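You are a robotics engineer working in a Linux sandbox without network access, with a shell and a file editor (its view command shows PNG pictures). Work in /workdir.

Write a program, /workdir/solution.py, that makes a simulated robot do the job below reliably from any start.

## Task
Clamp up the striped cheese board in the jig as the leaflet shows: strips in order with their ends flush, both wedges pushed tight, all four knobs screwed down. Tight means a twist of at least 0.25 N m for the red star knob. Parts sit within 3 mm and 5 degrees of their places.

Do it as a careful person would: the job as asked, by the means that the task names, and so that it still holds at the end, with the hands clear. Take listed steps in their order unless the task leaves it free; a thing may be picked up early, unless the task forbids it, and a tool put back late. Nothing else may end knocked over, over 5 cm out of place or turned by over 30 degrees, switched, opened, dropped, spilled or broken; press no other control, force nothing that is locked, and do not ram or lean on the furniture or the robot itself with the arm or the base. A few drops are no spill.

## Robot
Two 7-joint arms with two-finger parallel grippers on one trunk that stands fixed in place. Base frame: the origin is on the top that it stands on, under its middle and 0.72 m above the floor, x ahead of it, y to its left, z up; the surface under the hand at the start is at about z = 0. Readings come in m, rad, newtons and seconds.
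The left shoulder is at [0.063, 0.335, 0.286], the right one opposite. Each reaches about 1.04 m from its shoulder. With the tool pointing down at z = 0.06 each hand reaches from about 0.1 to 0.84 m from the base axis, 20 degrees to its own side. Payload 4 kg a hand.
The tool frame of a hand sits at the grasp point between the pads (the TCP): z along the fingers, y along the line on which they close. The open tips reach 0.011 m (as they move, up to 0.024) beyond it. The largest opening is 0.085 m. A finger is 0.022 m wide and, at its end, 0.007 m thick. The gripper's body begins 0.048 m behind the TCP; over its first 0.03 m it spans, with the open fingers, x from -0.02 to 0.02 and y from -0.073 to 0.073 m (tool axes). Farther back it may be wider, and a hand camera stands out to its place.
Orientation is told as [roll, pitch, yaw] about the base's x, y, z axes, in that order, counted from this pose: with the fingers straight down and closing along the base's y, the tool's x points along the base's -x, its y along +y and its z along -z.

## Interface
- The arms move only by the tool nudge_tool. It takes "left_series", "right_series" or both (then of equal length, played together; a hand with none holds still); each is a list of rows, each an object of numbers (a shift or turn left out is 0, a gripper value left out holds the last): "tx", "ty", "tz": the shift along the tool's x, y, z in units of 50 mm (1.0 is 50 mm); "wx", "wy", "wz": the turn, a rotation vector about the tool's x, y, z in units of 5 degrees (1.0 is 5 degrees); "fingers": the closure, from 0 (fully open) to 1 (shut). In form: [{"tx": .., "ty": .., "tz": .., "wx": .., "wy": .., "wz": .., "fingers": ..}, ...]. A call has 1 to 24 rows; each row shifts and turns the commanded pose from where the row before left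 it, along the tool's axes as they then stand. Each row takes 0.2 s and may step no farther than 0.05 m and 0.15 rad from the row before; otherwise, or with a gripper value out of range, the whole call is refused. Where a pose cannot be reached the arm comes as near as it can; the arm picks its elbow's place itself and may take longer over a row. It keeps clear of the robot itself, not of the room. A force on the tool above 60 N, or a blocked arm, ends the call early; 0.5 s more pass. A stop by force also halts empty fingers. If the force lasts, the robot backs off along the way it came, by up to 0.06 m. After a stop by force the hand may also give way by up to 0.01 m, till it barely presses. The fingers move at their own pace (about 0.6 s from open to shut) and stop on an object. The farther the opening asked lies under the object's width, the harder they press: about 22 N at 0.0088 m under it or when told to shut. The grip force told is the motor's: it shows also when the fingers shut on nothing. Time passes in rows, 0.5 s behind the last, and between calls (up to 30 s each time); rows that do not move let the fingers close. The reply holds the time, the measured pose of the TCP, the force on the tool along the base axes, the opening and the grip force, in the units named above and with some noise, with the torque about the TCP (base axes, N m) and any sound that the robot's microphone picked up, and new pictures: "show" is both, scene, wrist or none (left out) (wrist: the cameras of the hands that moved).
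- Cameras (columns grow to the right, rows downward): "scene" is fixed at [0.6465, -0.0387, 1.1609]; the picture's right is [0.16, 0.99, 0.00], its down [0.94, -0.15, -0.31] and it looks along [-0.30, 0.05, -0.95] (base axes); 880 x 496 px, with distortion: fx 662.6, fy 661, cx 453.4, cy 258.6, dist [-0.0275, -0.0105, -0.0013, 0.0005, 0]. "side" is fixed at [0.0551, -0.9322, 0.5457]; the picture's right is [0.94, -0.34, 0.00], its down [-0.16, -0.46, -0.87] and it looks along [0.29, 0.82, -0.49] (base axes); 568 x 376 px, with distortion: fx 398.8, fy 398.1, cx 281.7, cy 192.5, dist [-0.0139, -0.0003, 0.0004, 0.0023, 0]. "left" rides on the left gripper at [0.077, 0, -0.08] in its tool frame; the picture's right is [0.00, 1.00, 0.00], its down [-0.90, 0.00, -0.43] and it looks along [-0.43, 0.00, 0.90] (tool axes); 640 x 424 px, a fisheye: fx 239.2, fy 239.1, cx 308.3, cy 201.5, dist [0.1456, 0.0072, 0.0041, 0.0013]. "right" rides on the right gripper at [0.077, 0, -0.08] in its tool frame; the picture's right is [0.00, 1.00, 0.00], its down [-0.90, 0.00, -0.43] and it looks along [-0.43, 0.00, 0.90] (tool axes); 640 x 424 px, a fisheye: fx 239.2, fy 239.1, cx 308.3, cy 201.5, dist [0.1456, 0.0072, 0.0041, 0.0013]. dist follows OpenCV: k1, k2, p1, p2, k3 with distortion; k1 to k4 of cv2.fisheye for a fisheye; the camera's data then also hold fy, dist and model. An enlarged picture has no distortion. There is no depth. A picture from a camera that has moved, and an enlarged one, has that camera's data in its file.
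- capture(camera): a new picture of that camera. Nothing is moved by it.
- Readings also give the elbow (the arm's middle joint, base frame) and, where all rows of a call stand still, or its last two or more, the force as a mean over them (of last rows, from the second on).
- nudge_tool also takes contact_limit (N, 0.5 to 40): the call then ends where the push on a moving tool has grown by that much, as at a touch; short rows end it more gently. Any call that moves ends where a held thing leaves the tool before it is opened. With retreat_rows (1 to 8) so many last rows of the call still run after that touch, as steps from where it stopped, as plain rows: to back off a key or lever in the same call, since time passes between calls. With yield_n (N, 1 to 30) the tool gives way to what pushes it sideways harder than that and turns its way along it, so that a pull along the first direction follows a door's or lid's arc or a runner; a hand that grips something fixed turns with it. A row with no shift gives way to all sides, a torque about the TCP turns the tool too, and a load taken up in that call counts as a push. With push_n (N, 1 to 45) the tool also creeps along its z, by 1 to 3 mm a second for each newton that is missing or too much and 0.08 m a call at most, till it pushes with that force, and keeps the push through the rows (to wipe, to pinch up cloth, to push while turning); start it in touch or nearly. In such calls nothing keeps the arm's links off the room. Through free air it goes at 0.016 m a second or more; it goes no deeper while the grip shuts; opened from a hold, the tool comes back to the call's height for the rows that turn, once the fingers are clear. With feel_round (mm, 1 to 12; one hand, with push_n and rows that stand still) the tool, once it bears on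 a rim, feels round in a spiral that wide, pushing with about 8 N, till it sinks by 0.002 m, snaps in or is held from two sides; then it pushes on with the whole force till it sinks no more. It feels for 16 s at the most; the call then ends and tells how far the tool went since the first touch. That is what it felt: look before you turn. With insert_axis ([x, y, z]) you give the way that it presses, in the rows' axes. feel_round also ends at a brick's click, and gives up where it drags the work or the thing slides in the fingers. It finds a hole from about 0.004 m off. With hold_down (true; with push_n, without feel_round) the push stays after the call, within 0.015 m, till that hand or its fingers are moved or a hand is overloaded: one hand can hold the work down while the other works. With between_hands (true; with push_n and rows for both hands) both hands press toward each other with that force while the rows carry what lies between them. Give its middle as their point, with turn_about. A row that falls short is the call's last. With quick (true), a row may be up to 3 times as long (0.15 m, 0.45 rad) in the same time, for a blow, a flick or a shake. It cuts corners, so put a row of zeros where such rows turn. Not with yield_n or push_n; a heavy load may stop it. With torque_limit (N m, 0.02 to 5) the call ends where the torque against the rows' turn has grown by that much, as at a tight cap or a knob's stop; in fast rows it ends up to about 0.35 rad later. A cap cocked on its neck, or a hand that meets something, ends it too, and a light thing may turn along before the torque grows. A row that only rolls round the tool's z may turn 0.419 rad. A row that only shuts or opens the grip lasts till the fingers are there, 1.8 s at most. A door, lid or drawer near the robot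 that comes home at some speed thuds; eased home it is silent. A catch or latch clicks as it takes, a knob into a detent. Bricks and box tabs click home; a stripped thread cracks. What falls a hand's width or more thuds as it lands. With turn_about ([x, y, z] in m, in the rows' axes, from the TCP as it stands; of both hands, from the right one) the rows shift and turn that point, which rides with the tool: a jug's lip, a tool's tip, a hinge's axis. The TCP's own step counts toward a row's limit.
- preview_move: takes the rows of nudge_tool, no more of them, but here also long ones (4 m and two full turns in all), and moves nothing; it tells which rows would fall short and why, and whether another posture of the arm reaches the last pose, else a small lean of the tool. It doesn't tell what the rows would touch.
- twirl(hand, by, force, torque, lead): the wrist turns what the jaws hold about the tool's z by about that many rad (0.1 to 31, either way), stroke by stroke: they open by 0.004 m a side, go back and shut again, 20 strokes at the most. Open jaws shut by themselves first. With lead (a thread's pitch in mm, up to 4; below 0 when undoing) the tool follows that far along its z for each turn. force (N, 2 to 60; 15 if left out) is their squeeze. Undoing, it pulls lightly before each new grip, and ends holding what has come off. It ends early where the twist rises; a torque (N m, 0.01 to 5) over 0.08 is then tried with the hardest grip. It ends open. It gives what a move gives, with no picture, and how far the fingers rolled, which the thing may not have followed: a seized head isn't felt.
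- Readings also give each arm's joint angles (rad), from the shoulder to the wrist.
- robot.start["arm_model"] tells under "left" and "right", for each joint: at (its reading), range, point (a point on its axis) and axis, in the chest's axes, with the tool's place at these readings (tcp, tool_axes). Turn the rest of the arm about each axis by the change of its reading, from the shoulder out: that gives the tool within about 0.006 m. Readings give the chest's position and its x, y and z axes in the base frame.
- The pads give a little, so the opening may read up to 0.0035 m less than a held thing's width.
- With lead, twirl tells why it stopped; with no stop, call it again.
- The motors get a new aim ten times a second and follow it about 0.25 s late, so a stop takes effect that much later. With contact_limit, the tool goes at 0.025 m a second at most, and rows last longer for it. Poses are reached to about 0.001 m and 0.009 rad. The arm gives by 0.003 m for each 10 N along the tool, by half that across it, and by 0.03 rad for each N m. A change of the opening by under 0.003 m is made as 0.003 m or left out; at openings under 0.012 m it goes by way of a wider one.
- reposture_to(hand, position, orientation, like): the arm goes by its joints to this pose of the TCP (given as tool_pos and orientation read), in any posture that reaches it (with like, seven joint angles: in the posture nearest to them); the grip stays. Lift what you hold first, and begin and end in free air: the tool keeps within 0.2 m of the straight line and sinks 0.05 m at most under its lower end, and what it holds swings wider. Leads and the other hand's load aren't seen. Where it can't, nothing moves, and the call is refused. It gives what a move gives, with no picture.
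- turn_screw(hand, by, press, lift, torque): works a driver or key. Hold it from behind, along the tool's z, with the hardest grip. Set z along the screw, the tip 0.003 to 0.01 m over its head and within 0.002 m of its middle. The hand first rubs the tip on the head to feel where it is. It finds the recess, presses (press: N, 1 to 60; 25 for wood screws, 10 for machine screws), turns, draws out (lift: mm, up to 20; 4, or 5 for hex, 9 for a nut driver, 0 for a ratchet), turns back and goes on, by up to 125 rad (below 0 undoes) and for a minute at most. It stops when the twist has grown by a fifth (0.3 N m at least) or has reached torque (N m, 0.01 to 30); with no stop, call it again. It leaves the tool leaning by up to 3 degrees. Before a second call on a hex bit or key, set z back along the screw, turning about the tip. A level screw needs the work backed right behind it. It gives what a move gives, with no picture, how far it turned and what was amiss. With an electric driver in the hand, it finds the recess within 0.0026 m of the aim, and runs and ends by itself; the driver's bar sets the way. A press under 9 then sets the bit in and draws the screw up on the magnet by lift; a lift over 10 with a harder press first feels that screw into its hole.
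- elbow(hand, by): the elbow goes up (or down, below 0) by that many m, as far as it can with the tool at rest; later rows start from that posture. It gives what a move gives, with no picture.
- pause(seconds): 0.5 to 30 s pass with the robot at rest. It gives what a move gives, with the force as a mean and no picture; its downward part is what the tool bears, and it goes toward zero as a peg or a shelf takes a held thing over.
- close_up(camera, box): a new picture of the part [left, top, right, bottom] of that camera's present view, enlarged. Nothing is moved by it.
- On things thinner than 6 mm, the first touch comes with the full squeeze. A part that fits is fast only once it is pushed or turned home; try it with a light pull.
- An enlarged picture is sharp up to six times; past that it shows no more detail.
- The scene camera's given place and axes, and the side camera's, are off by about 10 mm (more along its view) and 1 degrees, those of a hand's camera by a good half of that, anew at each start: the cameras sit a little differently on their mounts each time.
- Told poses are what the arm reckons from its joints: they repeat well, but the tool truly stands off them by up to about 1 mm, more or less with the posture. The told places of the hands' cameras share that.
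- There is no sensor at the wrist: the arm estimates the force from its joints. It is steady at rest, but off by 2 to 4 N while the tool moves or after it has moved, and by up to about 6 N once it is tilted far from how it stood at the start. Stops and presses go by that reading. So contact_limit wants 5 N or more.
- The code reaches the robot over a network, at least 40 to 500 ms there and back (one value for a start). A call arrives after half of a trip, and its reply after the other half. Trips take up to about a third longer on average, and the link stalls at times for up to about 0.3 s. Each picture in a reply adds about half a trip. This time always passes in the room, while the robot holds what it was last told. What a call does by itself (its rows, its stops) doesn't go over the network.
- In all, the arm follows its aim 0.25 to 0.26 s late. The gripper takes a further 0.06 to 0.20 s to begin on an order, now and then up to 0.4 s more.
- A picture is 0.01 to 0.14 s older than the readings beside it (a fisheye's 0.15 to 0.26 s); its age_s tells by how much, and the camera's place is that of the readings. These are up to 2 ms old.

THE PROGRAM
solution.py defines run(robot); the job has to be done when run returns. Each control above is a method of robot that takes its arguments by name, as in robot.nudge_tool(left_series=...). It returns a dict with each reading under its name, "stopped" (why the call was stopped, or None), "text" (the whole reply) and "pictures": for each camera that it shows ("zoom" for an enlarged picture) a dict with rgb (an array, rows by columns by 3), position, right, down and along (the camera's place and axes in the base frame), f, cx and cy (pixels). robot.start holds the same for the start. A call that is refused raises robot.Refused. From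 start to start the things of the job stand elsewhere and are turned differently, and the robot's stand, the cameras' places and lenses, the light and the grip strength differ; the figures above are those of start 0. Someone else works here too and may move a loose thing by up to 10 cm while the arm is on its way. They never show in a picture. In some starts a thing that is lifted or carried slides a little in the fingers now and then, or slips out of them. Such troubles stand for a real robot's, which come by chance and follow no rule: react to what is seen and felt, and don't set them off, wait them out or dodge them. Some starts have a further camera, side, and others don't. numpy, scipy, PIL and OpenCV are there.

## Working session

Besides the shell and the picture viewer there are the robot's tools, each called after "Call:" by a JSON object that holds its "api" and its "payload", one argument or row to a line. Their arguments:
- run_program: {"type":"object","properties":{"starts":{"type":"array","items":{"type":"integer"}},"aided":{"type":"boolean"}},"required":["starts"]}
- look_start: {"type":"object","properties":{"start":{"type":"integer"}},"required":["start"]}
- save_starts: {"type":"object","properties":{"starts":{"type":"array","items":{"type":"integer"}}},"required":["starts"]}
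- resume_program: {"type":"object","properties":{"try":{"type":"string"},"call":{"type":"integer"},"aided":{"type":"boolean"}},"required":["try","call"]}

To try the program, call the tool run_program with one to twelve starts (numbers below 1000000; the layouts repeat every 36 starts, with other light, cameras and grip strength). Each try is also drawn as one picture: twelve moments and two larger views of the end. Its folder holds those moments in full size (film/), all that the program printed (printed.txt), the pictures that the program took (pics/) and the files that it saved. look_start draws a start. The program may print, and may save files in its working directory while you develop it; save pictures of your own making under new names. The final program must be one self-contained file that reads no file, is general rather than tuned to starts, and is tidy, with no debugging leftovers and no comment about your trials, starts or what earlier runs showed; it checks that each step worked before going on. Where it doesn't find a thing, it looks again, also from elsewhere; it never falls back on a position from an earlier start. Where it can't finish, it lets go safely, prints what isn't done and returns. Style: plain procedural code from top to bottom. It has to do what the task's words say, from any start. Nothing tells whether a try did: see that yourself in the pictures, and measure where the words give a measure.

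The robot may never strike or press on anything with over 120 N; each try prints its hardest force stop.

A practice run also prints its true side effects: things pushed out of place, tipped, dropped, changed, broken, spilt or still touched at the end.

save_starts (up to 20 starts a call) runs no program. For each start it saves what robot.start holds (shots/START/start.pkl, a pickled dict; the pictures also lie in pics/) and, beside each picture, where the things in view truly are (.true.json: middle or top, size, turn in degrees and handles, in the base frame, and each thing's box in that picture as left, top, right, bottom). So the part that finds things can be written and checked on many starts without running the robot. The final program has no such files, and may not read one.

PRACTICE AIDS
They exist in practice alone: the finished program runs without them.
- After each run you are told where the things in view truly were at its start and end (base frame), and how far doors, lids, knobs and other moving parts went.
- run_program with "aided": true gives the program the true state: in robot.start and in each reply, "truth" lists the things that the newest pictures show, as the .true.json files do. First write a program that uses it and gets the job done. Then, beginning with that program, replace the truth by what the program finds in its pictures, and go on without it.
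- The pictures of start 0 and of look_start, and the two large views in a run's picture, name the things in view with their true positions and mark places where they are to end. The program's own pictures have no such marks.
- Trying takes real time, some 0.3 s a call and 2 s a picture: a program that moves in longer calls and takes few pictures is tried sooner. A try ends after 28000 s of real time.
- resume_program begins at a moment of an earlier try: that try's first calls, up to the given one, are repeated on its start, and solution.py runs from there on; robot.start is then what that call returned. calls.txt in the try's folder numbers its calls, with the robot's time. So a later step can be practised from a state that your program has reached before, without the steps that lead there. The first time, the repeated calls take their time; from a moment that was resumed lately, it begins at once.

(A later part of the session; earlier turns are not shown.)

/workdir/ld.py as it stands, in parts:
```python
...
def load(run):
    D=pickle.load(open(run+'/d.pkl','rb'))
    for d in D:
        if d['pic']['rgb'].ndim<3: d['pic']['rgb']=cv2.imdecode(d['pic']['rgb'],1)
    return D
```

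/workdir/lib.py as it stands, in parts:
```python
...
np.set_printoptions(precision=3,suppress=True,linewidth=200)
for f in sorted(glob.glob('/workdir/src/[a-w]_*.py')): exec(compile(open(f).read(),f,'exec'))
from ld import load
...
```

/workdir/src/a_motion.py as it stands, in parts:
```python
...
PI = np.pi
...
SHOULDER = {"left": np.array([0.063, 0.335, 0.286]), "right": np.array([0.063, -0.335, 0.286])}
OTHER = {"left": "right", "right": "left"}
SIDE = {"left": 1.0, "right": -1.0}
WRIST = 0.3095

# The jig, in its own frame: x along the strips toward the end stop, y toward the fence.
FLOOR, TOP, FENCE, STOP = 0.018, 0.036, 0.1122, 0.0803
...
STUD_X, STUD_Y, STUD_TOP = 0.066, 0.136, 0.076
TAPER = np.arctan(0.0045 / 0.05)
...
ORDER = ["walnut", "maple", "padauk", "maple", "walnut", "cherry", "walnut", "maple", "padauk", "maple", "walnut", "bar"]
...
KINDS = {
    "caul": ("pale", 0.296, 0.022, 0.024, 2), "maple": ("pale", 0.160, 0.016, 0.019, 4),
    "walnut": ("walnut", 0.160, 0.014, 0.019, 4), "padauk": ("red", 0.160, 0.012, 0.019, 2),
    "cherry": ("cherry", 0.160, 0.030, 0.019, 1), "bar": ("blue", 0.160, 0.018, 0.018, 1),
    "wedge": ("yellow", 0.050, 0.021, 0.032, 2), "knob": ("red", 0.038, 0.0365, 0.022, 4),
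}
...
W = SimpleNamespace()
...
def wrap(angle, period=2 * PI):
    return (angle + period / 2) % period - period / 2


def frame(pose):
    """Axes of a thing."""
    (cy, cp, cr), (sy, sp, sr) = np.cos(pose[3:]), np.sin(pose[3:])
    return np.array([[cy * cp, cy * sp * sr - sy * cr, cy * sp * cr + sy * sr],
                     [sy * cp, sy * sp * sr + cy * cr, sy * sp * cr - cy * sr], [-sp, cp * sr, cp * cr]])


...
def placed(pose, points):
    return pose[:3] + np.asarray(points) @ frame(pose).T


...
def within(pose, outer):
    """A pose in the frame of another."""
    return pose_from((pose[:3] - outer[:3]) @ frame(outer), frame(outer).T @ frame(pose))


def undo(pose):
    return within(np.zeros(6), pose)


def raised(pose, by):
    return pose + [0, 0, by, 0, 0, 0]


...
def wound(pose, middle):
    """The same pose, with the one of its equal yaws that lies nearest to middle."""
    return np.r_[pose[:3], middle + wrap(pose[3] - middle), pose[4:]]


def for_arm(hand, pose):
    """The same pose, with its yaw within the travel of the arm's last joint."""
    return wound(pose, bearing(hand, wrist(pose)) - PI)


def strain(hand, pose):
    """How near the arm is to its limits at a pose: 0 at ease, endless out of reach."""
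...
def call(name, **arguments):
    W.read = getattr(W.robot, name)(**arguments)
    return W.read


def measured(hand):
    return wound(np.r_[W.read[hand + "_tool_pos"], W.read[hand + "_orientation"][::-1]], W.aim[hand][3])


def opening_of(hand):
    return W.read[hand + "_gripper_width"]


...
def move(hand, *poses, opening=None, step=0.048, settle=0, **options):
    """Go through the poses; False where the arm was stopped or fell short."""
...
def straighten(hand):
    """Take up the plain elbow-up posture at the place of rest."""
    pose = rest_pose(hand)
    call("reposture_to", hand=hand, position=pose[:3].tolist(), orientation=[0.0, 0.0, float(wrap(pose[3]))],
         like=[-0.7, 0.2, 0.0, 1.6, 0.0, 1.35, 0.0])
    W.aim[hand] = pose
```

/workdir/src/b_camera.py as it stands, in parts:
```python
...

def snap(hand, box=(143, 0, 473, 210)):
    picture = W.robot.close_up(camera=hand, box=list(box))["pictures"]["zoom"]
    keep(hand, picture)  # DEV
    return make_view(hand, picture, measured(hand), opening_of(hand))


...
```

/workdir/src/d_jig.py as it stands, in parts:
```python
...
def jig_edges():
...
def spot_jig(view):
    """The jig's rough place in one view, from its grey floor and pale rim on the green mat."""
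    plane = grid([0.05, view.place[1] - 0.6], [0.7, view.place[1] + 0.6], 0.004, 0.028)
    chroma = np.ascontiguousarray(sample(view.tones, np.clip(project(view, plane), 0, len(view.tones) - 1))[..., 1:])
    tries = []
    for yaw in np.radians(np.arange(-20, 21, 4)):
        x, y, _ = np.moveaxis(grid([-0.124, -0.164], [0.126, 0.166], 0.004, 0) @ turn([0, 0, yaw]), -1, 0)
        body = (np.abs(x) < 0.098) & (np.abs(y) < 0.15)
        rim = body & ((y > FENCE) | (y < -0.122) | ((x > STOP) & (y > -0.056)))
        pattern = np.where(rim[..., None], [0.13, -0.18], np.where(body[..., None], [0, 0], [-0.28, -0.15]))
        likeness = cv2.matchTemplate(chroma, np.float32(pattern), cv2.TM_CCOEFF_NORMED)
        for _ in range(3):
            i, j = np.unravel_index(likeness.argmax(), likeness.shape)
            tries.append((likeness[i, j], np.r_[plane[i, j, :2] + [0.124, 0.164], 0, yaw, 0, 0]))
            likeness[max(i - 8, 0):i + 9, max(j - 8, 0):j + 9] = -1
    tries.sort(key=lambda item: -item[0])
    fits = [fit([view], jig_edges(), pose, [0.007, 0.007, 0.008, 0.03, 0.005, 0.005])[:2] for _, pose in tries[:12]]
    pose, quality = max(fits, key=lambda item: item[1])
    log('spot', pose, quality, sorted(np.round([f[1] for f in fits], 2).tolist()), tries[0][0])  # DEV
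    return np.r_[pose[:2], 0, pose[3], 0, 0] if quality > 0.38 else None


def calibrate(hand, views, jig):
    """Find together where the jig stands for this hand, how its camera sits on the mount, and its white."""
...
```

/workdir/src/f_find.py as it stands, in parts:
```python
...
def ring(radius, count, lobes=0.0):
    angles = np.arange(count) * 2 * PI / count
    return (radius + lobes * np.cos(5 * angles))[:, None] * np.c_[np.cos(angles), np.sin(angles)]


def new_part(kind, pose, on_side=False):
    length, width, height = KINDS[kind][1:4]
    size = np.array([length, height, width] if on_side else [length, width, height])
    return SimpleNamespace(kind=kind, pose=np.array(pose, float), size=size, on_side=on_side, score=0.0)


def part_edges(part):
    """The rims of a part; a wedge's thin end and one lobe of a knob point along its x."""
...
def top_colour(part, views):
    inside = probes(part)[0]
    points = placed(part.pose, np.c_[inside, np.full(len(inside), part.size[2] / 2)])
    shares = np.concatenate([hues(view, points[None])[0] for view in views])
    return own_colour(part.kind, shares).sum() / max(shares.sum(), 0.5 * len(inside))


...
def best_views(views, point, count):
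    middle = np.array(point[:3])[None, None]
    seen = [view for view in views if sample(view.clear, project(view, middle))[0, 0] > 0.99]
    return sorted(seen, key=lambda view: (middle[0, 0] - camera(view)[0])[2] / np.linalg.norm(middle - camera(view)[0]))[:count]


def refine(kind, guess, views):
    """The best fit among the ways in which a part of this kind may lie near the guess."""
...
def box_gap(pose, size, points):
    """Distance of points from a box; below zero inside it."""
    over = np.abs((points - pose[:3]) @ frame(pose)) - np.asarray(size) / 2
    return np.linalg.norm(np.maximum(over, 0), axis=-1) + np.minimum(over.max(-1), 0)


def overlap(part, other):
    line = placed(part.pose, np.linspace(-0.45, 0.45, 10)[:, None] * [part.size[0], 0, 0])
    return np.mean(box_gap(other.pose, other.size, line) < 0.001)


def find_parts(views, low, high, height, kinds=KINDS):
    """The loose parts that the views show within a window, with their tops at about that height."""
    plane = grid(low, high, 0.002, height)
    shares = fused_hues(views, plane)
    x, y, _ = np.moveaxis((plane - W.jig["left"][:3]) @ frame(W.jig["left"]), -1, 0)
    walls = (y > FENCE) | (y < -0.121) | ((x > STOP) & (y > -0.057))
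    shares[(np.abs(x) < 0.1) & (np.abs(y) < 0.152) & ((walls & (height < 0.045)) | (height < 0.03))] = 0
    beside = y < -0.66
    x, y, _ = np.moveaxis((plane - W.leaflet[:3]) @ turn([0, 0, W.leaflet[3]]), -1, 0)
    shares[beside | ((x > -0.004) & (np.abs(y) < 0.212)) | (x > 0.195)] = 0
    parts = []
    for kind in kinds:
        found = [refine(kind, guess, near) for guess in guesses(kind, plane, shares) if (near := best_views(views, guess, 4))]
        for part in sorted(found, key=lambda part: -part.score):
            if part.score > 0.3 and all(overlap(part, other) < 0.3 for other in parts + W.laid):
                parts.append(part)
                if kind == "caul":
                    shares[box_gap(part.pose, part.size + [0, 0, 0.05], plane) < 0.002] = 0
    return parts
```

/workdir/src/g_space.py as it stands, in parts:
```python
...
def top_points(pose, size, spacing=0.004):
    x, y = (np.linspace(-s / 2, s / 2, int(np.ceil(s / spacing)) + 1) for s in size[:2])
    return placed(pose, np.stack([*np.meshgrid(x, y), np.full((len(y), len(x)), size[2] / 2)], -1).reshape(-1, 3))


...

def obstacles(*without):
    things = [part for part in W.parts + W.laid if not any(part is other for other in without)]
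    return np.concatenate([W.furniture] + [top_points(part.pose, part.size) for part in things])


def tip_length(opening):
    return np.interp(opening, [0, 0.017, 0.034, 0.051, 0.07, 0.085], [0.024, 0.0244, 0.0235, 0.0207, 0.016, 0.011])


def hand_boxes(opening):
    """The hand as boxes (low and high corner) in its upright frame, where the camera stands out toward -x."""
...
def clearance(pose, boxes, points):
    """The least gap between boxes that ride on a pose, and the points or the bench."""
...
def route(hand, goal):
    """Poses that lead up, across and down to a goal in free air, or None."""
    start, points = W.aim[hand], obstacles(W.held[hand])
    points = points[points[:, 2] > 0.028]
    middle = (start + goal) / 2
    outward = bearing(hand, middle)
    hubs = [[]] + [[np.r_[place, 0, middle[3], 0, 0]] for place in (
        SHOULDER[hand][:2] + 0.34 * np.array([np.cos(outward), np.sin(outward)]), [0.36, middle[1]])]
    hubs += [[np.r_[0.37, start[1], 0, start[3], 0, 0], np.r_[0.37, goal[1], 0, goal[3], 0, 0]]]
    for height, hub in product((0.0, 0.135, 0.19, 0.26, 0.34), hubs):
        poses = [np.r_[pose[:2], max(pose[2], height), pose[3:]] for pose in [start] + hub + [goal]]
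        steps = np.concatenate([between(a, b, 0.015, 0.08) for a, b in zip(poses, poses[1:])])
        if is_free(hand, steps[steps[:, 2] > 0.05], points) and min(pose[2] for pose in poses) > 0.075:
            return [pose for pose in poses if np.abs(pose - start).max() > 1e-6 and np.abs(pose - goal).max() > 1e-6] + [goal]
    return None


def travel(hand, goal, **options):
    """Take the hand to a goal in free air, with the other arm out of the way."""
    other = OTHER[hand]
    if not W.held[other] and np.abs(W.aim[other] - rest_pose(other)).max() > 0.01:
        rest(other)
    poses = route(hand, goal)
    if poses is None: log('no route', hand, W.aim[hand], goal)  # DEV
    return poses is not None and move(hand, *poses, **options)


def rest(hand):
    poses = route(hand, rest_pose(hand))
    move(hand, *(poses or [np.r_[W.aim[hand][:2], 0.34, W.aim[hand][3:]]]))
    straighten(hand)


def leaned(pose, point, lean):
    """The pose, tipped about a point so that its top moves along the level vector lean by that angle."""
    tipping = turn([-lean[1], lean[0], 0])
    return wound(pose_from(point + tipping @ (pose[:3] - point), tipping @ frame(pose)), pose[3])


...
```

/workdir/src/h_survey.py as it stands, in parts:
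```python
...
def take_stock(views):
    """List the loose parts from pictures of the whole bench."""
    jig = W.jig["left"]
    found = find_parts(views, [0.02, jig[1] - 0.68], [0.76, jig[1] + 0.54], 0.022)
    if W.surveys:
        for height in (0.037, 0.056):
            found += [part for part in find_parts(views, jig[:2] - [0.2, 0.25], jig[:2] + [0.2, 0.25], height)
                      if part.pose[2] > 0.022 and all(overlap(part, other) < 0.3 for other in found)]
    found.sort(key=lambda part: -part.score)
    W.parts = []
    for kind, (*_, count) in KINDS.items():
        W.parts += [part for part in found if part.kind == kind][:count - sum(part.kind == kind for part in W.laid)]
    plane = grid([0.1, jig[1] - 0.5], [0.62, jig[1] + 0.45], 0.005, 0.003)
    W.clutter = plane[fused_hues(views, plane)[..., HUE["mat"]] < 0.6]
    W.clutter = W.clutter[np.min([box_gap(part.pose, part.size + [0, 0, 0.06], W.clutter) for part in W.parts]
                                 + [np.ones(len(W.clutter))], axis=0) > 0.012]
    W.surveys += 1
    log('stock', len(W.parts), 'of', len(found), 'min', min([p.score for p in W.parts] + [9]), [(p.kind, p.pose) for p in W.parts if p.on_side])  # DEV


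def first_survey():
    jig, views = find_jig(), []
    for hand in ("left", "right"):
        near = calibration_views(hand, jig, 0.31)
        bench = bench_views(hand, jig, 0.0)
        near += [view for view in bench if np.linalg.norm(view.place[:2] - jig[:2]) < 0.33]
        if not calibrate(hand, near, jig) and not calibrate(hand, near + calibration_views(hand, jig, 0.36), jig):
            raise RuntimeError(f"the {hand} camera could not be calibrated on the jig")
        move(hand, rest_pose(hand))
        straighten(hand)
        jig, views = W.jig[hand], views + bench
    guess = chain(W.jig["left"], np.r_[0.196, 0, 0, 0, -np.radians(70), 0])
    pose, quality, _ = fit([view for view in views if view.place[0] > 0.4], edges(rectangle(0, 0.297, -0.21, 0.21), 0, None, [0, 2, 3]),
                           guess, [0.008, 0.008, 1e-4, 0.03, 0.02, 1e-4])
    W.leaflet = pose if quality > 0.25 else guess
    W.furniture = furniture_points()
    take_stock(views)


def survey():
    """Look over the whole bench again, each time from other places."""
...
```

```bash
cd /workdir && python - <<'EOF'
import re
def sub(f,a,b):
    s=open(f).read(); assert s.count(a)==1,(f,a,s.count(a)); open(f,'w').write(s.replace(a,b))
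sub('src/d_jig.py','if quality > 0.38 else None','if quality > 0.52 else None')
sub('src/f_find.py','''    return np.mean(box_gap(other.pose, other.size, line) < 0.001)
''','''    crossing = abs(wrap(part.pose[3] - other.pose[3], PI)) > 0.1 and part.kind != "knob"
    return np.mean(box_gap(other.pose, other.size + [0, 0, 0 if crossing or part.kind != other.kind else 0.05], line) < 0.001)
''')
sub('src/g_space.py','''def obstacles(*without):
    things = [part for part in W.parts + W.laid if not any(part is other for other in without)]
    return np.concatenate([W.furniture] + [top_points(part.pose, part.size) for part in things])
''','''def part_points(part):
    if part.kind == "knob":
        return placed(part.pose, np.c_[ring(0.0159, 30, 0.0026), np.full(30, part.size[2] / 2)])
    return top_points(part.pose, part.size)


def obstacles(without=None):
    return np.concatenate([W.furniture] + [part_points(part) for part in W.parts + W.laid if part is not without])


def near(points, pose, radius):
    return points[np.linalg.norm(points[:, :2] - pose[:2], axis=1) < radius]
''')
sub('src/g_space.py','''obstacles(W.held[hand])''','''obstacles()''')
sub('src/g_space.py','''    return poses is not None and move(hand, *poses, **options)
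''','''    return poses is not None and move(hand, *np.repeat(poses, 2, axis=0), **options)
''')
sub('src/f_find.py','''if (near := best_views(views, guess, 4))]''','''if (best := best_views(views, guess, 4))]''')
sub('src/f_find.py','''refine(kind, guess, near) for''','''refine(kind, guess, best) for''')
s=open('src/h_survey.py').read()
s=s.replace('near = calibration_views','close = calibration_views').replace('near += [view','close += [view').replace('calibrate(hand, near, jig)','calibrate(hand, close, jig)').replace('calibrate(hand, near + ','calibrate(hand, close + ')
s=s.replace('''    W.clutter = W.clutter[np.min([box_gap(part.pose, part.size + [0, 0, 0.06], W.clutter) for part in W.parts]
                                 + [np.ones(len(W.clutter))], axis=0) > 0.012]
''','')
open('src/h_survey.py','w').write(s)
sub('src/b_camera.py','''def snap(hand, box=(143, 0, 473, 210)):''','''def snap(hand, box=(158, 30, 458, 330)):''')
sub('src/b_camera.py','''    keep(hand, picture)  # DEV''','''    keep(hand, picture, box)  # DEV''')
sub('src/a_motion.py','''    W.read = getattr(W.robot, name)(**arguments)
''','''    W.read = getattr(W.robot, name)(**arguments)
    note(name, arguments)  # DEV
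''')
EOF
cat > src/i_grasp.py <<'EOF'


# ---------------------------------------------------------------- choosing a hold


def level(part):
    """A part's pose as the closing jaws will set it."""
    return np.r_[part.pose[:5], 0]


def turns(part):
    """The turns about the upright that leave a part the same."""
    count = {"wedge": 1, "knob": 5}.get(part.kind, 2)
    return [np.r_[0, 0, 0, 2 * PI * k / count, 0, 0] for k in range(count)]


def grip_width(part):
    return 0.0185 if part.kind == "wedge" and not part.on_side else part.size[1]


def holds(part):
    """Ways to take a part, the best first: a cost, the hand's pose in the part's frame, and the opening."""
    offsets = {"knob": [0], "wedge": [0], "caul": [-0.04, -0.055, -0.07, -0.09]}.get(
        part.kind, [0, -0.015, 0.015, -0.03, 0.03, -0.045, 0.045, -0.058, 0.058, -0.07, 0.07])
    yaws = np.arange(0, 2 * PI - 0.1, PI / 5 if part.kind == "knob" else PI)
    deepest = min({"knob": 0.0145, "caul": 0.014, "bar": 0.009}.get(part.kind, 0.0112), part.pose[2] + part.size[2] / 2 - 0.0075)
    width, ways = grip_width(part), []
    for offset, yaw, pitch, (depth, shallow), (spare, tight) in product(
            offsets, yaws, (0, 0.15, -0.15, 0.3, -0.3, 0.45, 0.6), ((deepest, 0), (0.006, 2.5)),
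            ((0.016, 0), (0.011, 0.2), (0.007, 0.4), (0.004, 0.6))):
        tip = tip_length(width)
        above = part.size[2] / 2 - depth + tip * np.cos(pitch) + 0.011 * abs(np.sin(pitch))
        hold = chain(np.r_[0, 0, 0, yaw, 0, 0], np.r_[offset + tip * np.sin(pitch), 0, above, 0, pitch, 0])
        ways.append((25 * abs(offset - offsets[0]) + 6 * abs(pitch) + shallow + tight, hold, width + spare))
    return sorted(ways, key=lambda way: way[0])


def room_for(hand, pose, opening, points):
    """What it costs the hand to come down to a pose and go up again: endless where it cannot."""
    cost = max(strain(hand, pose), strain(hand, raised(pose, HOVER)))
    if cost == np.inf:
        return cost
    boxes, points = hand_boxes(opening), near(points, pose, 0.3)
    gap = min(clearance(raised(pose, by), boxes, points) for by in ((0, 0.02, 0.045) if np.abs(pose[4:]).max() > 0.1 else (0,)))
    return cost + 5e4 * max(0.0, 0.006 - gap) ** 2 * 3 if gap > 0.0007 else np.inf


def landing(hand, part, hold, goal, points):
    """The cost of setting a part down at a goal in the jig with this hold, and the part's best pose there."""
    if part.kind == "knob" and abs(hold[4]) > 0.08:
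        return np.inf, None
    ways = []
    for place in (chain(goal, spin) for spin in turns(part)):
        pose = for_arm(hand, chain(chain(W.jig["left"], place), hold))
        ways.append((room_for(hand, pose, grip_width(part) + 0.004, points) + 0.15 * abs(pose[3] - W.aim[hand][3]), place))
    return min(ways, key=lambda way: way[0])


def choose(parts, goal):
    """The easiest way to take one of the parts so that it can go to the goal, if there is one."""
    points, best, plan = obstacles(), np.inf, None
    for part in parts:
        for cost, hold, opening in holds(part):
            if cost >= best:
                break
            for hand in OTHER:
                pose = for_arm(hand, chain(level(part), hold))
                total = cost + np.linalg.norm(pose[:2] - SHOULDER[hand][:2]) + 3 * part.on_side
                if total + strain(hand, pose) < best:
                    total += room_for(hand, pose, opening, points)
                    if total < best and goal is not None:
                        total += landing(hand, part, hold, goal, points)[0]
                    if total < best:
                        best, plan = total, (hand, part, hold, opening)
    if plan: log('plan', plan[0], plan[1].kind, plan[1].pose, 'hold', plan[2], plan[3], 'cost %.2f' % best, goal is not None)  # DEV
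    return plan


# ---------------------------------------------------------------- taking and letting go


def drop_from(things, part):
    things[:] = [other for other in things if other is not part]


def look_at(part, view):
    """Renew a loose part's pose from a close view; False where it is not there."""
    seen = refine(part.kind, part.pose * [1, 1, 1, 1, 1, 0], [view])
    log('look', part.kind, (seen.pose - part.pose) * 1000, seen.on_side, '%.2f' % seen.score)  # DEV
    if seen.score < 0.33:
        return False
    if seen.kind == "caul":
        seen.on_side, seen.size = part.on_side, part.size
    part.pose, part.size, part.on_side = seen.pose, seen.size, seen.on_side
    return True


def holding(hand):
    """Whether the hand still has its part; forgets the part where it has not."""
    part = W.held[hand]
    if part and opening_of(hand) < min(part.size[1], 0.012) - 0.004:
        log('LOST', part.kind, measured(hand))  # DEV
        W.held[hand], W.stale = None, True
    return W.held[hand] is not None


def release(hand, spare=0.005):
    part = W.held[hand]
    part.pose = chain(measured(hand), part.grip)
    move(hand, opening=opening_of(hand) + spare)
    W.held[hand] = None
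    return part


def touch_down(hand, pose, limit=6):
    """Lower the hand to a pose, slowly for the last part; False where it met something on the way."""
    return move(hand, pose, step=0.004, contact_limit=limit)


def pick(hand, part, hold, opening):
    """Look at a part from above, take it and lift it."""
    pose = for_arm(hand, chain(level(part), hold))
    if not travel(hand, raised(pose, HOVER), opening=opening, settle=1):
        part.trouble += 1
        rest(hand)
        return False
    was_on_side = part.on_side
    if not look_at(part, snap(hand)):
        W.stale = True
        return False
    planned, pose = pose, wound(chain(level(part), hold), pose[3])
    if (part.on_side != was_on_side or np.abs(pose - planned)[:3].max() > 0.012 or abs(pose[3] - planned[3]) > 0.3
            or room_for(hand, pose, opening, obstacles()) == np.inf):
        return False
    if not (move(hand, raised(pose, 0.022)) and touch_down(hand, pose)):
        log('BLOCKED', measured(hand) - pose)  # DEV
        move(hand, raised(W.aim[hand], HOVER))
        W.stale = True
        return False
    move(hand, opening=0.0)
    width = opening_of(hand)
    log('grip', part.kind, '%.1f' % (width * 1000), 'for %.1f' % (grip_width(part) * 1000), W.read[hand + '_gripper_force'], (measured(hand) - pose) * 1000)  # DEV
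    if abs(width + 0.0003 - grip_width(part)) > (0.004 if part.kind in ("wedge", "knob") else 0.0016):
        move(hand, opening=opening)
        move(hand, raised(pose, HOVER))
        if abs(width + 0.0003 - part.size[2]) < 0.0016 and part.size[0] > 0.1:
            part.size, part.on_side, part.felt = part.size[[0, 2, 1]], not part.on_side, True
        else:
            W.stale = True
        return False
    drop_from(W.parts, part)
    W.held[hand], part.grip = part, undo(hold)
    move(hand, raised(pose, HOVER))
    return holding(hand)


def look_in_hand(hand):
    """Measure how the part sits in the fingers; gives the view, or None where the part is not to be made out."""
    part, view, pose = W.held[hand], snap(hand, (138, 0, 478, 340)), measured(hand)
    own = SimpleNamespace(**vars(view))
    own.place, own.axes, own.known = (view.place - pose[:3]) @ frame(pose), frame(pose).T @ view.axes, (None, None)
    spin = {"wedge": 0.07, "knob": 0.15}.get(part.kind, 0.006)
    for wide in (1, 3):
        grip, quality, _ = fit([own], part_edges(part), part.grip, [0.003 * wide, 0.001, 0.0015 * wide, spin, 0.025 * wide, 0.005])
        log('in hand', part.kind, (grip - part.grip) * 1000, '%.2f' % quality)  # DEV
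        if quality > 0.33:
            part.grip = grip
            return view
    return None


def free_spot(hand):
    """A hand pose that puts the held part on bare mat, where the left hand can take it with ease."""
    part, points = W.held[hand], np.r_[obstacles(), W.clutter]
    jig, ways = W.jig["left"], []
    for x, y, yaw in product(np.arange(0.17, 0.58, 0.02), jig[1] + np.arange(-0.46, 0.42, 0.02), np.arange(0, 2 * PI, PI / 4)):
        spot = np.r_[x, y, part.size[2] / 2, yaw, 0, 0]
        pose = for_arm(hand, chain(spot, undo(part.grip)))
        ease = abs(np.linalg.norm(spot[:2] - SHOULDER["left"][:2]) - 0.42)
        ways.append((strain(hand, pose) + 10 * max(0, ease - 0.12) + np.linalg.norm(pose[:2] - W.aim[hand][:2]), spot, pose))
    for cost, spot, pose in sorted(ways, key=lambda way: way[0]):
        ends = placed(spot, np.array([[-0.5], [0.5]]) * [part.size[0], 0, 0])
        if (cost < np.inf and ends[:, 0].min() > 0.11 and box_gap(spot, part.size + [0.016, 0.036, 0.2], near(points, spot, 0.2)).min(initial=1) > 0
                and room_for(hand, pose, grip_width(part) + 0.016, points) < 2):
            return pose
    return None


def set_aside(hand):
    """Put the held part down on the mat."""
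    for _ in range(3):
        pose = free_spot(hand) if holding(hand) else None
        log('aside', hand, pose)  # DEV
        if pose is None:
            break
        if travel(hand, raised(pose, HOVER)) and move(hand, raised(pose, 0.025)):
            touch_down(hand, raised(pose, -0.006))
            if holding(hand) and measured(hand)[2] < pose[2] + 0.008:
                W.parts.append(release(hand, 0.01))
                W.parts[-1].pose[4:] = 0
        W.clutter = np.r_[W.clutter, pose[None, :3] * [1, 1, 0]]
        move(hand, raised(W.aim[hand], HOVER))
    if holding(hand):
        raise RuntimeError("no free place on the bench")


def hand_over(giver):
    """Pass a part that was taken on its side to the other hand, which takes it upright."""
    taker, part = OTHER[giver], W.held[giver]
    meeting = np.r_[0.4, 0, 0.2, 0, 0, -SIDE[giver] * PI / 4]
    give = min((for_arm(giver, chain(chain(meeting, spin), undo(part.grip))) for spin in turns(part)), key=lambda pose: strain(giver, pose))
    if not (travel(giver, raised(give * [1, 1, 1, 1, 0, 0], 0)) and move(giver, give, settle=1) and look_in_hand(giver)):
        return giver
    middle = chain(measured(giver), part.grip)[:3]
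    upright, size = np.r_[middle, 0, 0, SIDE[giver] * PI / 4], part.size[[0, 2, 1]]
    along = give[0] - middle[0]
    offset = along - np.copysign(max(0.055, abs(along)), along)
    take = min((for_arm(taker, chain(upright, np.r_[offset, 0, size[2] / 2 - 0.011 + tip_length(size[1]), yaw, 0, 0])) for yaw in (0, PI)),
               key=lambda pose: strain(taker, pose))
    back = wound(chain(take, np.r_[0, 0, 0.07, 0, 0, 0]), take[3])
    if move(taker, back, opening=size[1] + 0.018) and touch_down(taker, take) and holding(giver):
        move(taker, opening=0.0)
        log('taken', opening_of(taker), W.read[taker + '_contact_force'])  # DEV
        if abs(opening_of(taker) - size[1]) < 0.003:
            release(giver, 0.02)
            part.size, part.on_side, part.grip = size, False, within(upright, take)
            W.held[taker], giver, taker = part, taker, giver
        else:
            move(taker, opening=size[1] + 0.018)
    move(taker, wound(chain(W.aim[taker], np.r_[0, 0, 0.08, 0, 0, 0]), W.aim[taker][3]))
    rest(taker)
    move(giver, W.aim[giver] * [1, 1, 1, 1, 0, 0])
    return giver


# ---------------------------------------------------------------- pushing with the fingertips


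def plan_push(part, tip, way, opening, tilt=(0, 0)):
    """The cost, the hand and its first pose for a push along a way from a place of the tips, all in the jig's frame."""
    jig, best = W.jig["left"], (np.inf, None, None)
    everything, others = obstacles(), obstacles(part)
    leans = [(0, 0)] + [(a * np.cos(b), a * np.sin(b)) for a in (0.12, 0.24, 0.36) for b in np.arange(8) * PI / 4]
    for lean, hand, flip in product(leans, OTHER, (0, PI)):
        upright = tip + [0, 0, tip_length(opening) + (0.011 + opening / 2) * np.hypot(*lean), flip, 0, 0]
        start = leaned(upright, tip[:3], np.add(lean, tilt))
        first, last = (for_arm(hand, chain(jig, start + np.r_[share * way, 0, 0, 0])) for share in (0, 1))
        cost = 12 * np.hypot(*lean) + 0.3 * abs(first[3] - W.aim[hand][3]) + 2 * np.linalg.norm(first[:3] - W.aim[hand][:3])
        if cost < best[0]:
            cost += max(room_for(hand, first, opening, everything), room_for(hand, last, opening, others),
                        room_for(hand, (first + last) / 2, opening, others))
            best = min(best, (cost, hand, start), key=lambda plan: plan[0])
    return best


def push(part, tip, way, opening, limit, slow, tilt=(0, 0)):
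    """Push a part until it bears with the limit, creeping beyond the distance slow; gives the hand and how far the tips came."""
    cost, hand, start = plan_push(part, tip, way, opening, tilt)
    log('push', hand, start, 'cost %.2f' % cost)  # DEV
    if hand is None:
        return None, None
    first = for_arm(hand, chain(W.jig[hand], start))
    length = np.linalg.norm(way)
    heading = np.r_[frame(W.jig[hand]) @ way / length, 0, 0, 0]
    came = None
    if travel(hand, raised(first, 0.06), opening=opening) and move(hand, raised(first, 0.028)) and touch_down(hand, first):
        if move(hand, first + slow * heading, step=0.005, contact_limit=limit) and slow < length:
            move(hand, first + length * heading, step=0.0012, contact_limit=limit)
        came = (measured(hand) - first) @ heading
        log('pushed %.1f of %.1f' % (came * 1000, length * 1000), W.read[hand + '_contact_force'])  # DEV
        move(hand, W.aim[hand] - 0.004 * heading)
    move(hand, raised(W.aim[hand], HOVER + 0.02), settle=1)
    return hand, came


def slide_out(part):
    """Slide a part that the fingers cannot get at along its length, to where they can."""
    jig, home, others = W.jig["left"], part.pose, obstacles(part)
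    others = others[others[:, 2] > home[2] - part.size[2] / 2 + 0.004]
    for distance, end in product((0.03, 0.05, 0.07, 0.09), (-1, 1)):
        swept = chain(home, np.r_[end * (distance / 2 + 0.005), 0, 0, 0, 0, 0])
        part.pose = chain(home, np.r_[end * distance, 0, 0, 0, 0, 0])
        good = box_gap(swept, part.size + [distance, -0.003, 0.1], others).min() > 0 and choose([part], None)
        goal, part.pose = part.pose, home
        if not good:
            continue
        floor = max(0.008, home[2] - part.size[2] / 2 + 0.003)
        tips = [within(chain(home * [1, 1, 0, 1, 0, 0], np.r_[-end * (part.size[0] / 2 + 0.018), aside, floor, yaw, 0, 0]), jig)
                for aside in (0, -0.003, 0.003, -0.006, 0.006) for yaw in (0, PI / 2)]
        way = (goal[:3] - home[:3]) @ frame(jig) * [1, 1, 0] * (1 + 0.009 / distance)
        cost, tip = min(((plan_push(part, tip, way, 0.0)[0], tip) for tip in tips), key=lambda item: item[0])
        if cost < np.inf:
            if push(part, tip, way, 0.0, 8, np.linalg.norm(way))[1] is None:
                return False
            part.pose = goal
            return True
    return False


def fetch(kind, goal):
    """Get a part of this kind into a hand that can put it at the goal."""
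    for _ in range(12):
        if W.stale:
            survey()
        parts = [part for part in W.parts if part.kind == kind and part.trouble < 2]
        plan = choose([part for part in parts if not part.on_side], goal) or choose(parts, None)
        if plan is None:
            W.stale = not any(slide_out(part) for part in parts)
        elif pick(*plan):
            hand, part = plan[:2]
            if part.on_side and part.size[0] > 0.1:
                hand = hand_over(hand)
            if holding(hand) and not part.on_side and landing(hand, part, undo(part.grip), goal, obstacles())[0] < np.inf:
                return hand
            set_aside(hand)
    raise RuntimeError(f"no {kind} could be picked up")


def bring(kind, goal, height):
    """Fetch a part and hold it this high over its goal in the jig; gives the hand, its pose for the goal, and the jig as seen there."""
    for _ in range(5):
        hand = fetch(kind, goal)
        part = W.held[hand]
        place = landing(hand, part, undo(part.grip), goal, obstacles())[1]
        pose = for_arm(hand, chain(chain(W.jig[hand], place), undo(part.grip)))
        arrived = travel(hand, raised(pose, height), settle=1)
        view = look_in_hand(hand) if holding(hand) and arrived else None
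        if view and landing(hand, part, undo(part.grip), goal, obstacles())[0] < np.inf:
            jig = jig_in(view)
            return hand, wound(chain(chain(jig, place), undo(part.grip)), pose[3]), jig
        set_aside(hand)
    raise RuntimeError(f"no {kind} could be brought to the jig")


def jig_in(view):
    """The jig's pose as one close view shows it, which takes out what is left of the camera's error."""
    known = W.jig[view.hand]
    pose, quality, _ = fit([view], jig_edges(), known, [0.0012, 0.0012, 0.0004, 0.002, 0.0005, 0.0005])
    log('jig in view', (pose - known) * 1000, '%.2f' % quality)  # DEV
    return np.r_[pose[:2], 0, pose[3], 0, 0] if quality > 0.3 else known
EOF
cat > src/j_lay.py <<'EOF'


# ---------------------------------------------------------------- the strips and the bar


def strip_home(index):
    widths = [KINDS[kind][2] for kind in ORDER]
    return np.r_[0, FENCE - sum(widths[:index]) - widths[index] / 2, FLOOR + KINDS[ORDER[index]][3] / 2, 0, 0, 0]


def record(part, place):
    part.pose = chain(W.jig["left"], place)
    W.laid.append(part)


def seen_in_jig(part, view, spread):
    """Where a view shows a part that has been put in, in the jig's frame; None where it does not show it."""
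    jig, seen = jig_in(view), new_part(part.kind, np.zeros(6))
    seen.pose, quality, _ = fit([view], part_edges(seen), chain(jig, within(part.pose, W.jig["left"])), spread)
    log('seen', part.kind, within(seen.pose, jig) * 1000, '%.2f %.2f' % (quality, top_colour(seen, [view])))  # DEV
    return within(seen.pose, jig) if quality > 0.25 and top_colour(seen, [view]) > 0.3 else None


def give_up_on(part):
    """Count a part as loose again."""
    log('GIVE UP ON', part.kind)  # DEV
    drop_from(W.laid, part)
    W.stale = True


def lay_strip(index):
    """Set a strip down beside the pack with its end at the stop, and push it up against the pack."""
    kind, home = ORDER[index], strip_home(index)
    gap = 0.0105 if kind == "bar" else 0.018
    goal = home + ([0, -gap, 0.0045, 0, 0, 0] if kind == "bar" else [-0.005, -gap, 0, 0, 0, 0])
    hand, pose, jig = bring(kind, goal, 0.045)
    along = np.r_[frame(jig)[:, 0], 0, 0, 0]
    move(hand, raised(pose, 0.02))
    touch_down(hand, pose if kind == "bar" else raised(pose, -0.005))
    log('down', (measured(hand) - pose) * 1000, W.read[hand + '_contact_force'])  # DEV
    if not holding(hand) or measured(hand)[2] > pose[2] + 0.0045:
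        move(hand, raised(pose, HOVER))
        set_aside(hand)
        W.stale = True
        return
    if kind != "bar":
        low = W.aim[hand]
        move(hand, raised(low, 0.002))
        move(hand, W.aim[hand] + 0.01 * along, step=0.0015, contact_limit=5)
        log('at stop', (measured(hand) - pose) * 1000, W.read[hand + '_contact_force'])  # DEV
        move(hand, raised(W.aim[hand], -0.0012))
    if not holding(hand):
        return
    part = release(hand)
    record(part, home - [0, gap, 0, 0, 0, 0])
    move(hand, raised(W.aim[hand], 0.05))
    tip = np.r_[0, home[1] - gap - part.size[1] / 2 - 0.015, FLOOR + 0.003, PI / 2, 0, 0]
    hand, came = push(part, tip, np.array([0, gap + 0.009, 0]), 0.085, 9, gap + 0.001)
    part.pose = chain(W.jig["left"], home)
    if came is None or abs(came - gap - 0.0045) > 0.003 or not make_flush(hand, part, home):
        give_up_on(part)


def make_flush(hand, part, home):
    """Look at a strip's ends, and push it along where they stand out."""
    for _ in range(3):
        seen = seen_in_jig(part, snap(hand), [0.003, 0.001, 0.0004, 0.004, 0.002, 0.002])
        if seen is None or abs(seen[0]) < 0.0015:
            return seen is not None
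        end = np.sign(seen[0])
        tip = np.r_[seen[0] + end * 0.095, home[1] - 0.002, 0.031, 0, 0, 0]
        hand, came = push(part, tip, np.array([-end * (0.004 + abs(seen[0])), 0, 0]), 0.0, 8, 0.002)
        if came is None:
            break
    return abs(seen[0]) < 0.0025


# ---------------------------------------------------------------- the wedges


def wedge_place(end, distance, gap=0.0):
    """A wedge that comes from one end of the jig, with its flank along the bar."""
    bar = strip_home(len(ORDER) - 1)
    return np.r_[end * distance, bar[1] - 0.009 - 0.0082 - gap, FLOOR + 0.016, TAPER if end < 0 else PI - TAPER, 0, 0]


def insert_wedge(end):
    """Set a wedge down behind the bar and slide it in until it meets its peg."""
    hand, pose, jig = bring("wedge", wedge_place(end, 0.055, 0.002), 0.045)
    move(hand, raised(pose, 0.024))
    touch_down(hand, raised(pose, -0.005))
    log('down', (measured(hand) - pose) * 1000, W.read[hand + '_contact_force'])  # DEV
    if not holding(hand) or measured(hand)[2] > pose[2] + 0.0045:
        move(hand, raised(pose, HOVER))
        set_aside(hand)
        W.stale = True
        return
    move(hand, raised(W.aim[hand], 0.0012))
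    move(hand, W.aim[hand] + np.r_[frame(jig) @ [-end * 0.024, 0.0013, 0], 0, 0, 0], step=0.003, contact_limit=7)
    log('slid', (measured(hand) - pose) * 1000, W.read[hand + '_contact_force'])  # DEV
    if not holding(hand):
        return
    part = release(hand, 0.008)
    record(part, wedge_place(end, abs(within(part.pose, jig)[0])))
    move(hand, raised(W.aim[hand], HOVER), opening=0.06, settle=1)
    if not check_wedge(hand, part):
        give_up_on(part)


def check_wedge(hand, part):
    seen = seen_in_jig(part, snap(hand), [0.003, 0.0015, 0.001, 0.04, 0.01, 0.01])
    if seen is not None:
        part.pose = chain(W.jig["left"], wedge_place(np.sign(seen[0]), abs(seen[0])))
    return seen is not None


def drive_wedges():
    """Push the wedges in by turns, until a hard push moves neither."""
    for force in (15, 35, 35, 35, 35):
        moved = 0.0
        for part in [part for part in W.laid if part.kind == "wedge"]:
            before = within(part.pose, W.jig["left"])
            end = np.sign(before[0])
            tip = np.r_[before[0] + end * 0.042, before[1] - 0.004, 0.029, 0, 0, 0]
            hand, came = push(part, tip, np.array([-end * 0.024, 0, 0]), 0.0, force, 0.003, (end * 0.08, 0))
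            if came is None or not check_wedge(hand, part):
                raise RuntimeError("a wedge could not be pushed")
            moved = max(moved, abs(within(part.pose, W.jig["left"])[0] - before[0]))
        if force > 15 and moved < 0.001:
            return
    raise RuntimeError("the wedges do not come tight")


# ---------------------------------------------------------------- the cauls and the knobs


def creep_to(hand, pose):
    """Come to a pose more exactly than one move does; gives what had to be added to the order."""
    extra = np.zeros(6)
    for _ in range(3):
        move(hand, pose + extra, settle=1)
        error = pose - measured(hand)
        log('creep', error * 1000)  # DEV
        if np.abs(error[:2]).max() < 0.0003 and abs(error[3]) < 0.002:
            break
        extra += error * [1, 1, 0, 1, 1, 1]
    return extra


def fit_caul(end):
    """Lower a caul over a pair of studs."""
    home = np.r_[end * STUD_X, 0, FLOOR + 0.019 + 0.012, PI / 2, 0, 0]
    hand, pose, jig = bring("caul", home, 0.052)
    pose = pose + creep_to(hand, raised(pose, 0.045))
    touch_down(hand, raised(pose, -0.004), 8)
    log('caul down', (measured(hand) - pose) * 1000, W.read[hand + '_contact_force'], W.read[hand + '_ft_torque'])  # DEV
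    if measured(hand)[2] > pose[2] + 0.004 and holding(hand):
        move(hand, settle=0, push_n=8, yield_n=3)
        log('caul push', (measured(hand) - pose) * 1000, W.read[hand + '_contact_force'], W.read[hand + '_ft_torque'])  # DEV
    if not holding(hand):
        return
    part = release(hand, 0.012)
    record(part, home)
    move(hand, raised(measured(hand), HOVER), settle=1)
    seen = seen_in_jig(part, snap(hand), [0.001, 0.001, 0.004, 0.004, 0.02, 0.002])
    if seen is None:
        give_up_on(part)


def screw(hand, by, torque):
    """Turn the knob that lies between the fingers; True where it came tight."""
    start = W.aim[hand]
    stopped = call("twirl", hand=hand, by=by, force=15, torque=torque, lead=1.25)["stopped"]
    W.aim[hand] = for_arm(hand, measured(hand))
    log('twirl', W.read['text'].splitlines()[-3:], (W.aim[hand] - start) * 1000, W.read[hand + '_joint angles'])  # DEV
    return bool(stopped) and "twist" in stopped


def fit_knob(end, side):
    """Put a knob on a stud and run it down to the caul."""
    home = np.r_[end * STUD_X, side * STUD_Y, FLOOR + 0.019 + 0.024 + 0.011, 0, 0, 0]
    hand, pose, jig = bring("knob", home, 0.03)
    pose = pose + creep_to(hand, raised(pose, 0.02))
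    touch_down(hand, pose, 5)
    log('knob down', (measured(hand) - pose) * 1000, W.read[hand + '_contact_force'], W.read[hand + '_ft_torque'])  # DEV
    if not holding(hand):
        return
    part = W.held[hand]
    W.held[hand] = None
    for _ in range(5):
        if screw(hand, 31, 0.4):
            break
    record(part, home)
    move(hand, raised(W.aim[hand], HOVER), settle=1)
    seen_in_jig(part, snap(hand), [0.001, 0.001, 0.003, 0.5, 0.01, 0.01])
    rest(hand)
EOF
cat > src/m_run.py <<'EOF'


# ---------------------------------------------------------------- the job


def begin(robot):
    W.robot, W.read = robot, robot.start
    W.aim, W.mount = {hand: np.zeros(6) for hand in OTHER}, {hand: np.zeros(6) for hand in OTHER}
    W.white, W.held = {hand: np.ones(3) for hand in OTHER}, {hand: None for hand in OTHER}
    W.jig, W.parts, W.laid, W.surveys, W.stale = {}, [], [], 0, False
    for hand in ("right", "left"):
        W.aim[hand] = measured(hand)
        move(hand, np.r_[min(W.aim[hand][0], 0.42), W.aim[hand][1], max(W.aim[hand][2], 0.34), W.aim[hand][3:]], opening=0.085)
        straighten(hand)


def next_step():
    """Put in the next part that the leaflet shows."""
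    count = len(W.laid)
    if count < 12:
        lay_strip(count)
    elif count < 14:
        insert_wedge((-1, 1)[count - 12])
        if len(W.laid) == 14:
            drive_wedges()
    elif count < 16:
        fit_caul((1, -1)[count - 14])
    else:
        fit_knob(*((1, 1), (-1, -1), (1, -1), (-1, 1))[count - 16])


def run(robot):
    try:
        if not resumed(robot):  # DEV
            begin(robot)
            first_survey()
        for _ in range(40):
            checkpoint()  # DEV
            if len(W.laid) < LAST:
                next_step()
    except (RuntimeError, robot.Refused) as reason:
        print("Stopped:", reason)
    for hand in OTHER:
        rest(hand)
    print(len(W.laid), 'parts', W.surveys, 'surveys')
EOF
cat > src/z_dev.py <<'EOF'


import pickle, time, traceback, os, glob
np.set_printoptions(precision=3, suppress=True, linewidth=220)
DEV = SimpleNamespace(calls=0, pics=[], t0=time.time(), last=-1, file=None)


def log(*words):
    if DEV.file is None:
        DEV.file = open("log.txt", "w")
    words = [np.round(w, 1) if isinstance(w, np.ndarray) and w.dtype.kind == 'f' and np.abs(w).max() > 7 else w for w in words]
    print("%d %.0fs" % (DEV.calls, W.read["time_s"]), *words, file=DEV.file, flush=True)


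def note(name, arguments):
    DEV.calls += 1
    why = W.read["stopped"]
    extra = [line for line in W.read["text"].splitlines() if line.startswith(("sound", "heard", "microphone"))]
    if (why and "as was asked" not in why and "twist" not in why) or extra:
        log("STOP", name, why, extra)


def keep(hand, picture, box):
    DEV.calls += 1
    import inspect
    tag = inspect.stack()[2].function
    held = W.held[hand]
    DEV.pics.append(dict(tag="%d %s" % (DEV.calls, tag), hand=hand, pose=measured(hand), width=opening_of(hand), q=W.read[hand + "_joint angles"],
                         grip=held and (held.kind, held.grip.copy(), held.on_side), laid=len(W.laid),
                         pic={**picture, "rgb": cv2.imencode(".jpg", picture["rgb"], [1, 97, cv2.IMWRITE_JPEG_SAMPLING_FACTOR, cv2.IMWRITE_JPEG_SAMPLING_FACTOR_444])[1]}))


def checkpoint():
    if DEV.calls != DEV.last:
        DEV.last = DEV.calls
        log("== CHECKPOINT", len(W.laid), "real %.0f" % (time.time() - DEV.t0), np.round([W.read[h + "_joint angles"][2] for h in OTHER], 2))
        pickle.dump({k: v for k, v in vars(W).items() if k not in ("robot", "read")}, open("state_%d.pkl" % DEV.calls, "wb"))
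        pickle.dump(DEV.pics, open("d.pkl", "wb"))


def resumed(robot):
    if robot.start["time_s"] < 1:
        return False
    vars(W).update(pickle.load(open(RESUME, "rb")))
    W.robot, W.read = robot, robot.start
    DEV.calls = int(RESUME.split("_")[-1][:-4])
    return True


plain_run = run


def run(robot):
    try:
        plain_run(robot)
    except Exception:
        log(traceback.format_exc())
        print(traceback.format_exc()[-600:])
    pickle.dump(DEV.pics, open("d.pkl", "wb"))
    print("time %.0f real %.0f" % (W.read["time_s"], time.time() - DEV.t0))
EOF
cat > build.py <<'EOF'
"""build.py [LAST] [RESUME state file]: the practice build; build.py final: the clean one."""
import sys,glob,re
src=''.join(open(f).read() for f in sorted(glob.glob('/workdir/src/[a-w]_*.py')))
if sys.argv[1:2]==['final']:
    out=[];dedent=None
    for l in src.split('\n'):
        if dedent is not None:
            if l.startswith(' '*(dedent+4)): out.append(l[4:]);continue
            dedent=None
        if l.endswith('# DEV'):
            if 'resumed(robot)' in l: dedent=len(l)-len(l.lstrip())
            continue
        out.append(l)
    src=re.sub(r'\n{4,}','\n\n\n','\n'.join(out)).replace('LAST','20')
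else:
    src+=open('/workdir/src/z_dev.py').read()+'\nLAST=%s\nRESUME=%r\n'%((sys.argv[1:2] or [20])[0],'/workdir/'+(sys.argv[2:3] or [''])[0])
open('/workdir/solution.py','w').write(src);compile(src,'s','exec');print(len(src.splitlines()),'lines')
EOF
python - <<'EOF'
def sub(f,a,b):
    s=open(f).read(); assert s.count(a)==1,(f,a,s.count(a)); open(f,'w').write(s.replace(a,b))
sub('/workdir/src/a_motion.py','WRIST = 0.3095\n','WRIST, HOVER = 0.3095, 0.08\n')
sub('/workdir/src/f_find.py','on_side=on_side, score=0.0)','on_side=on_side, score=0.0, trouble=0)')
sub('/workdir/src/h_survey.py','    W.surveys += 1\n','    W.surveys, W.stale = W.surveys + 1, False\n')
EOF
mkdir -p old && mv src/x_survey.py src/tab.py old/ && python build.py
```

```text
1424 lines
```

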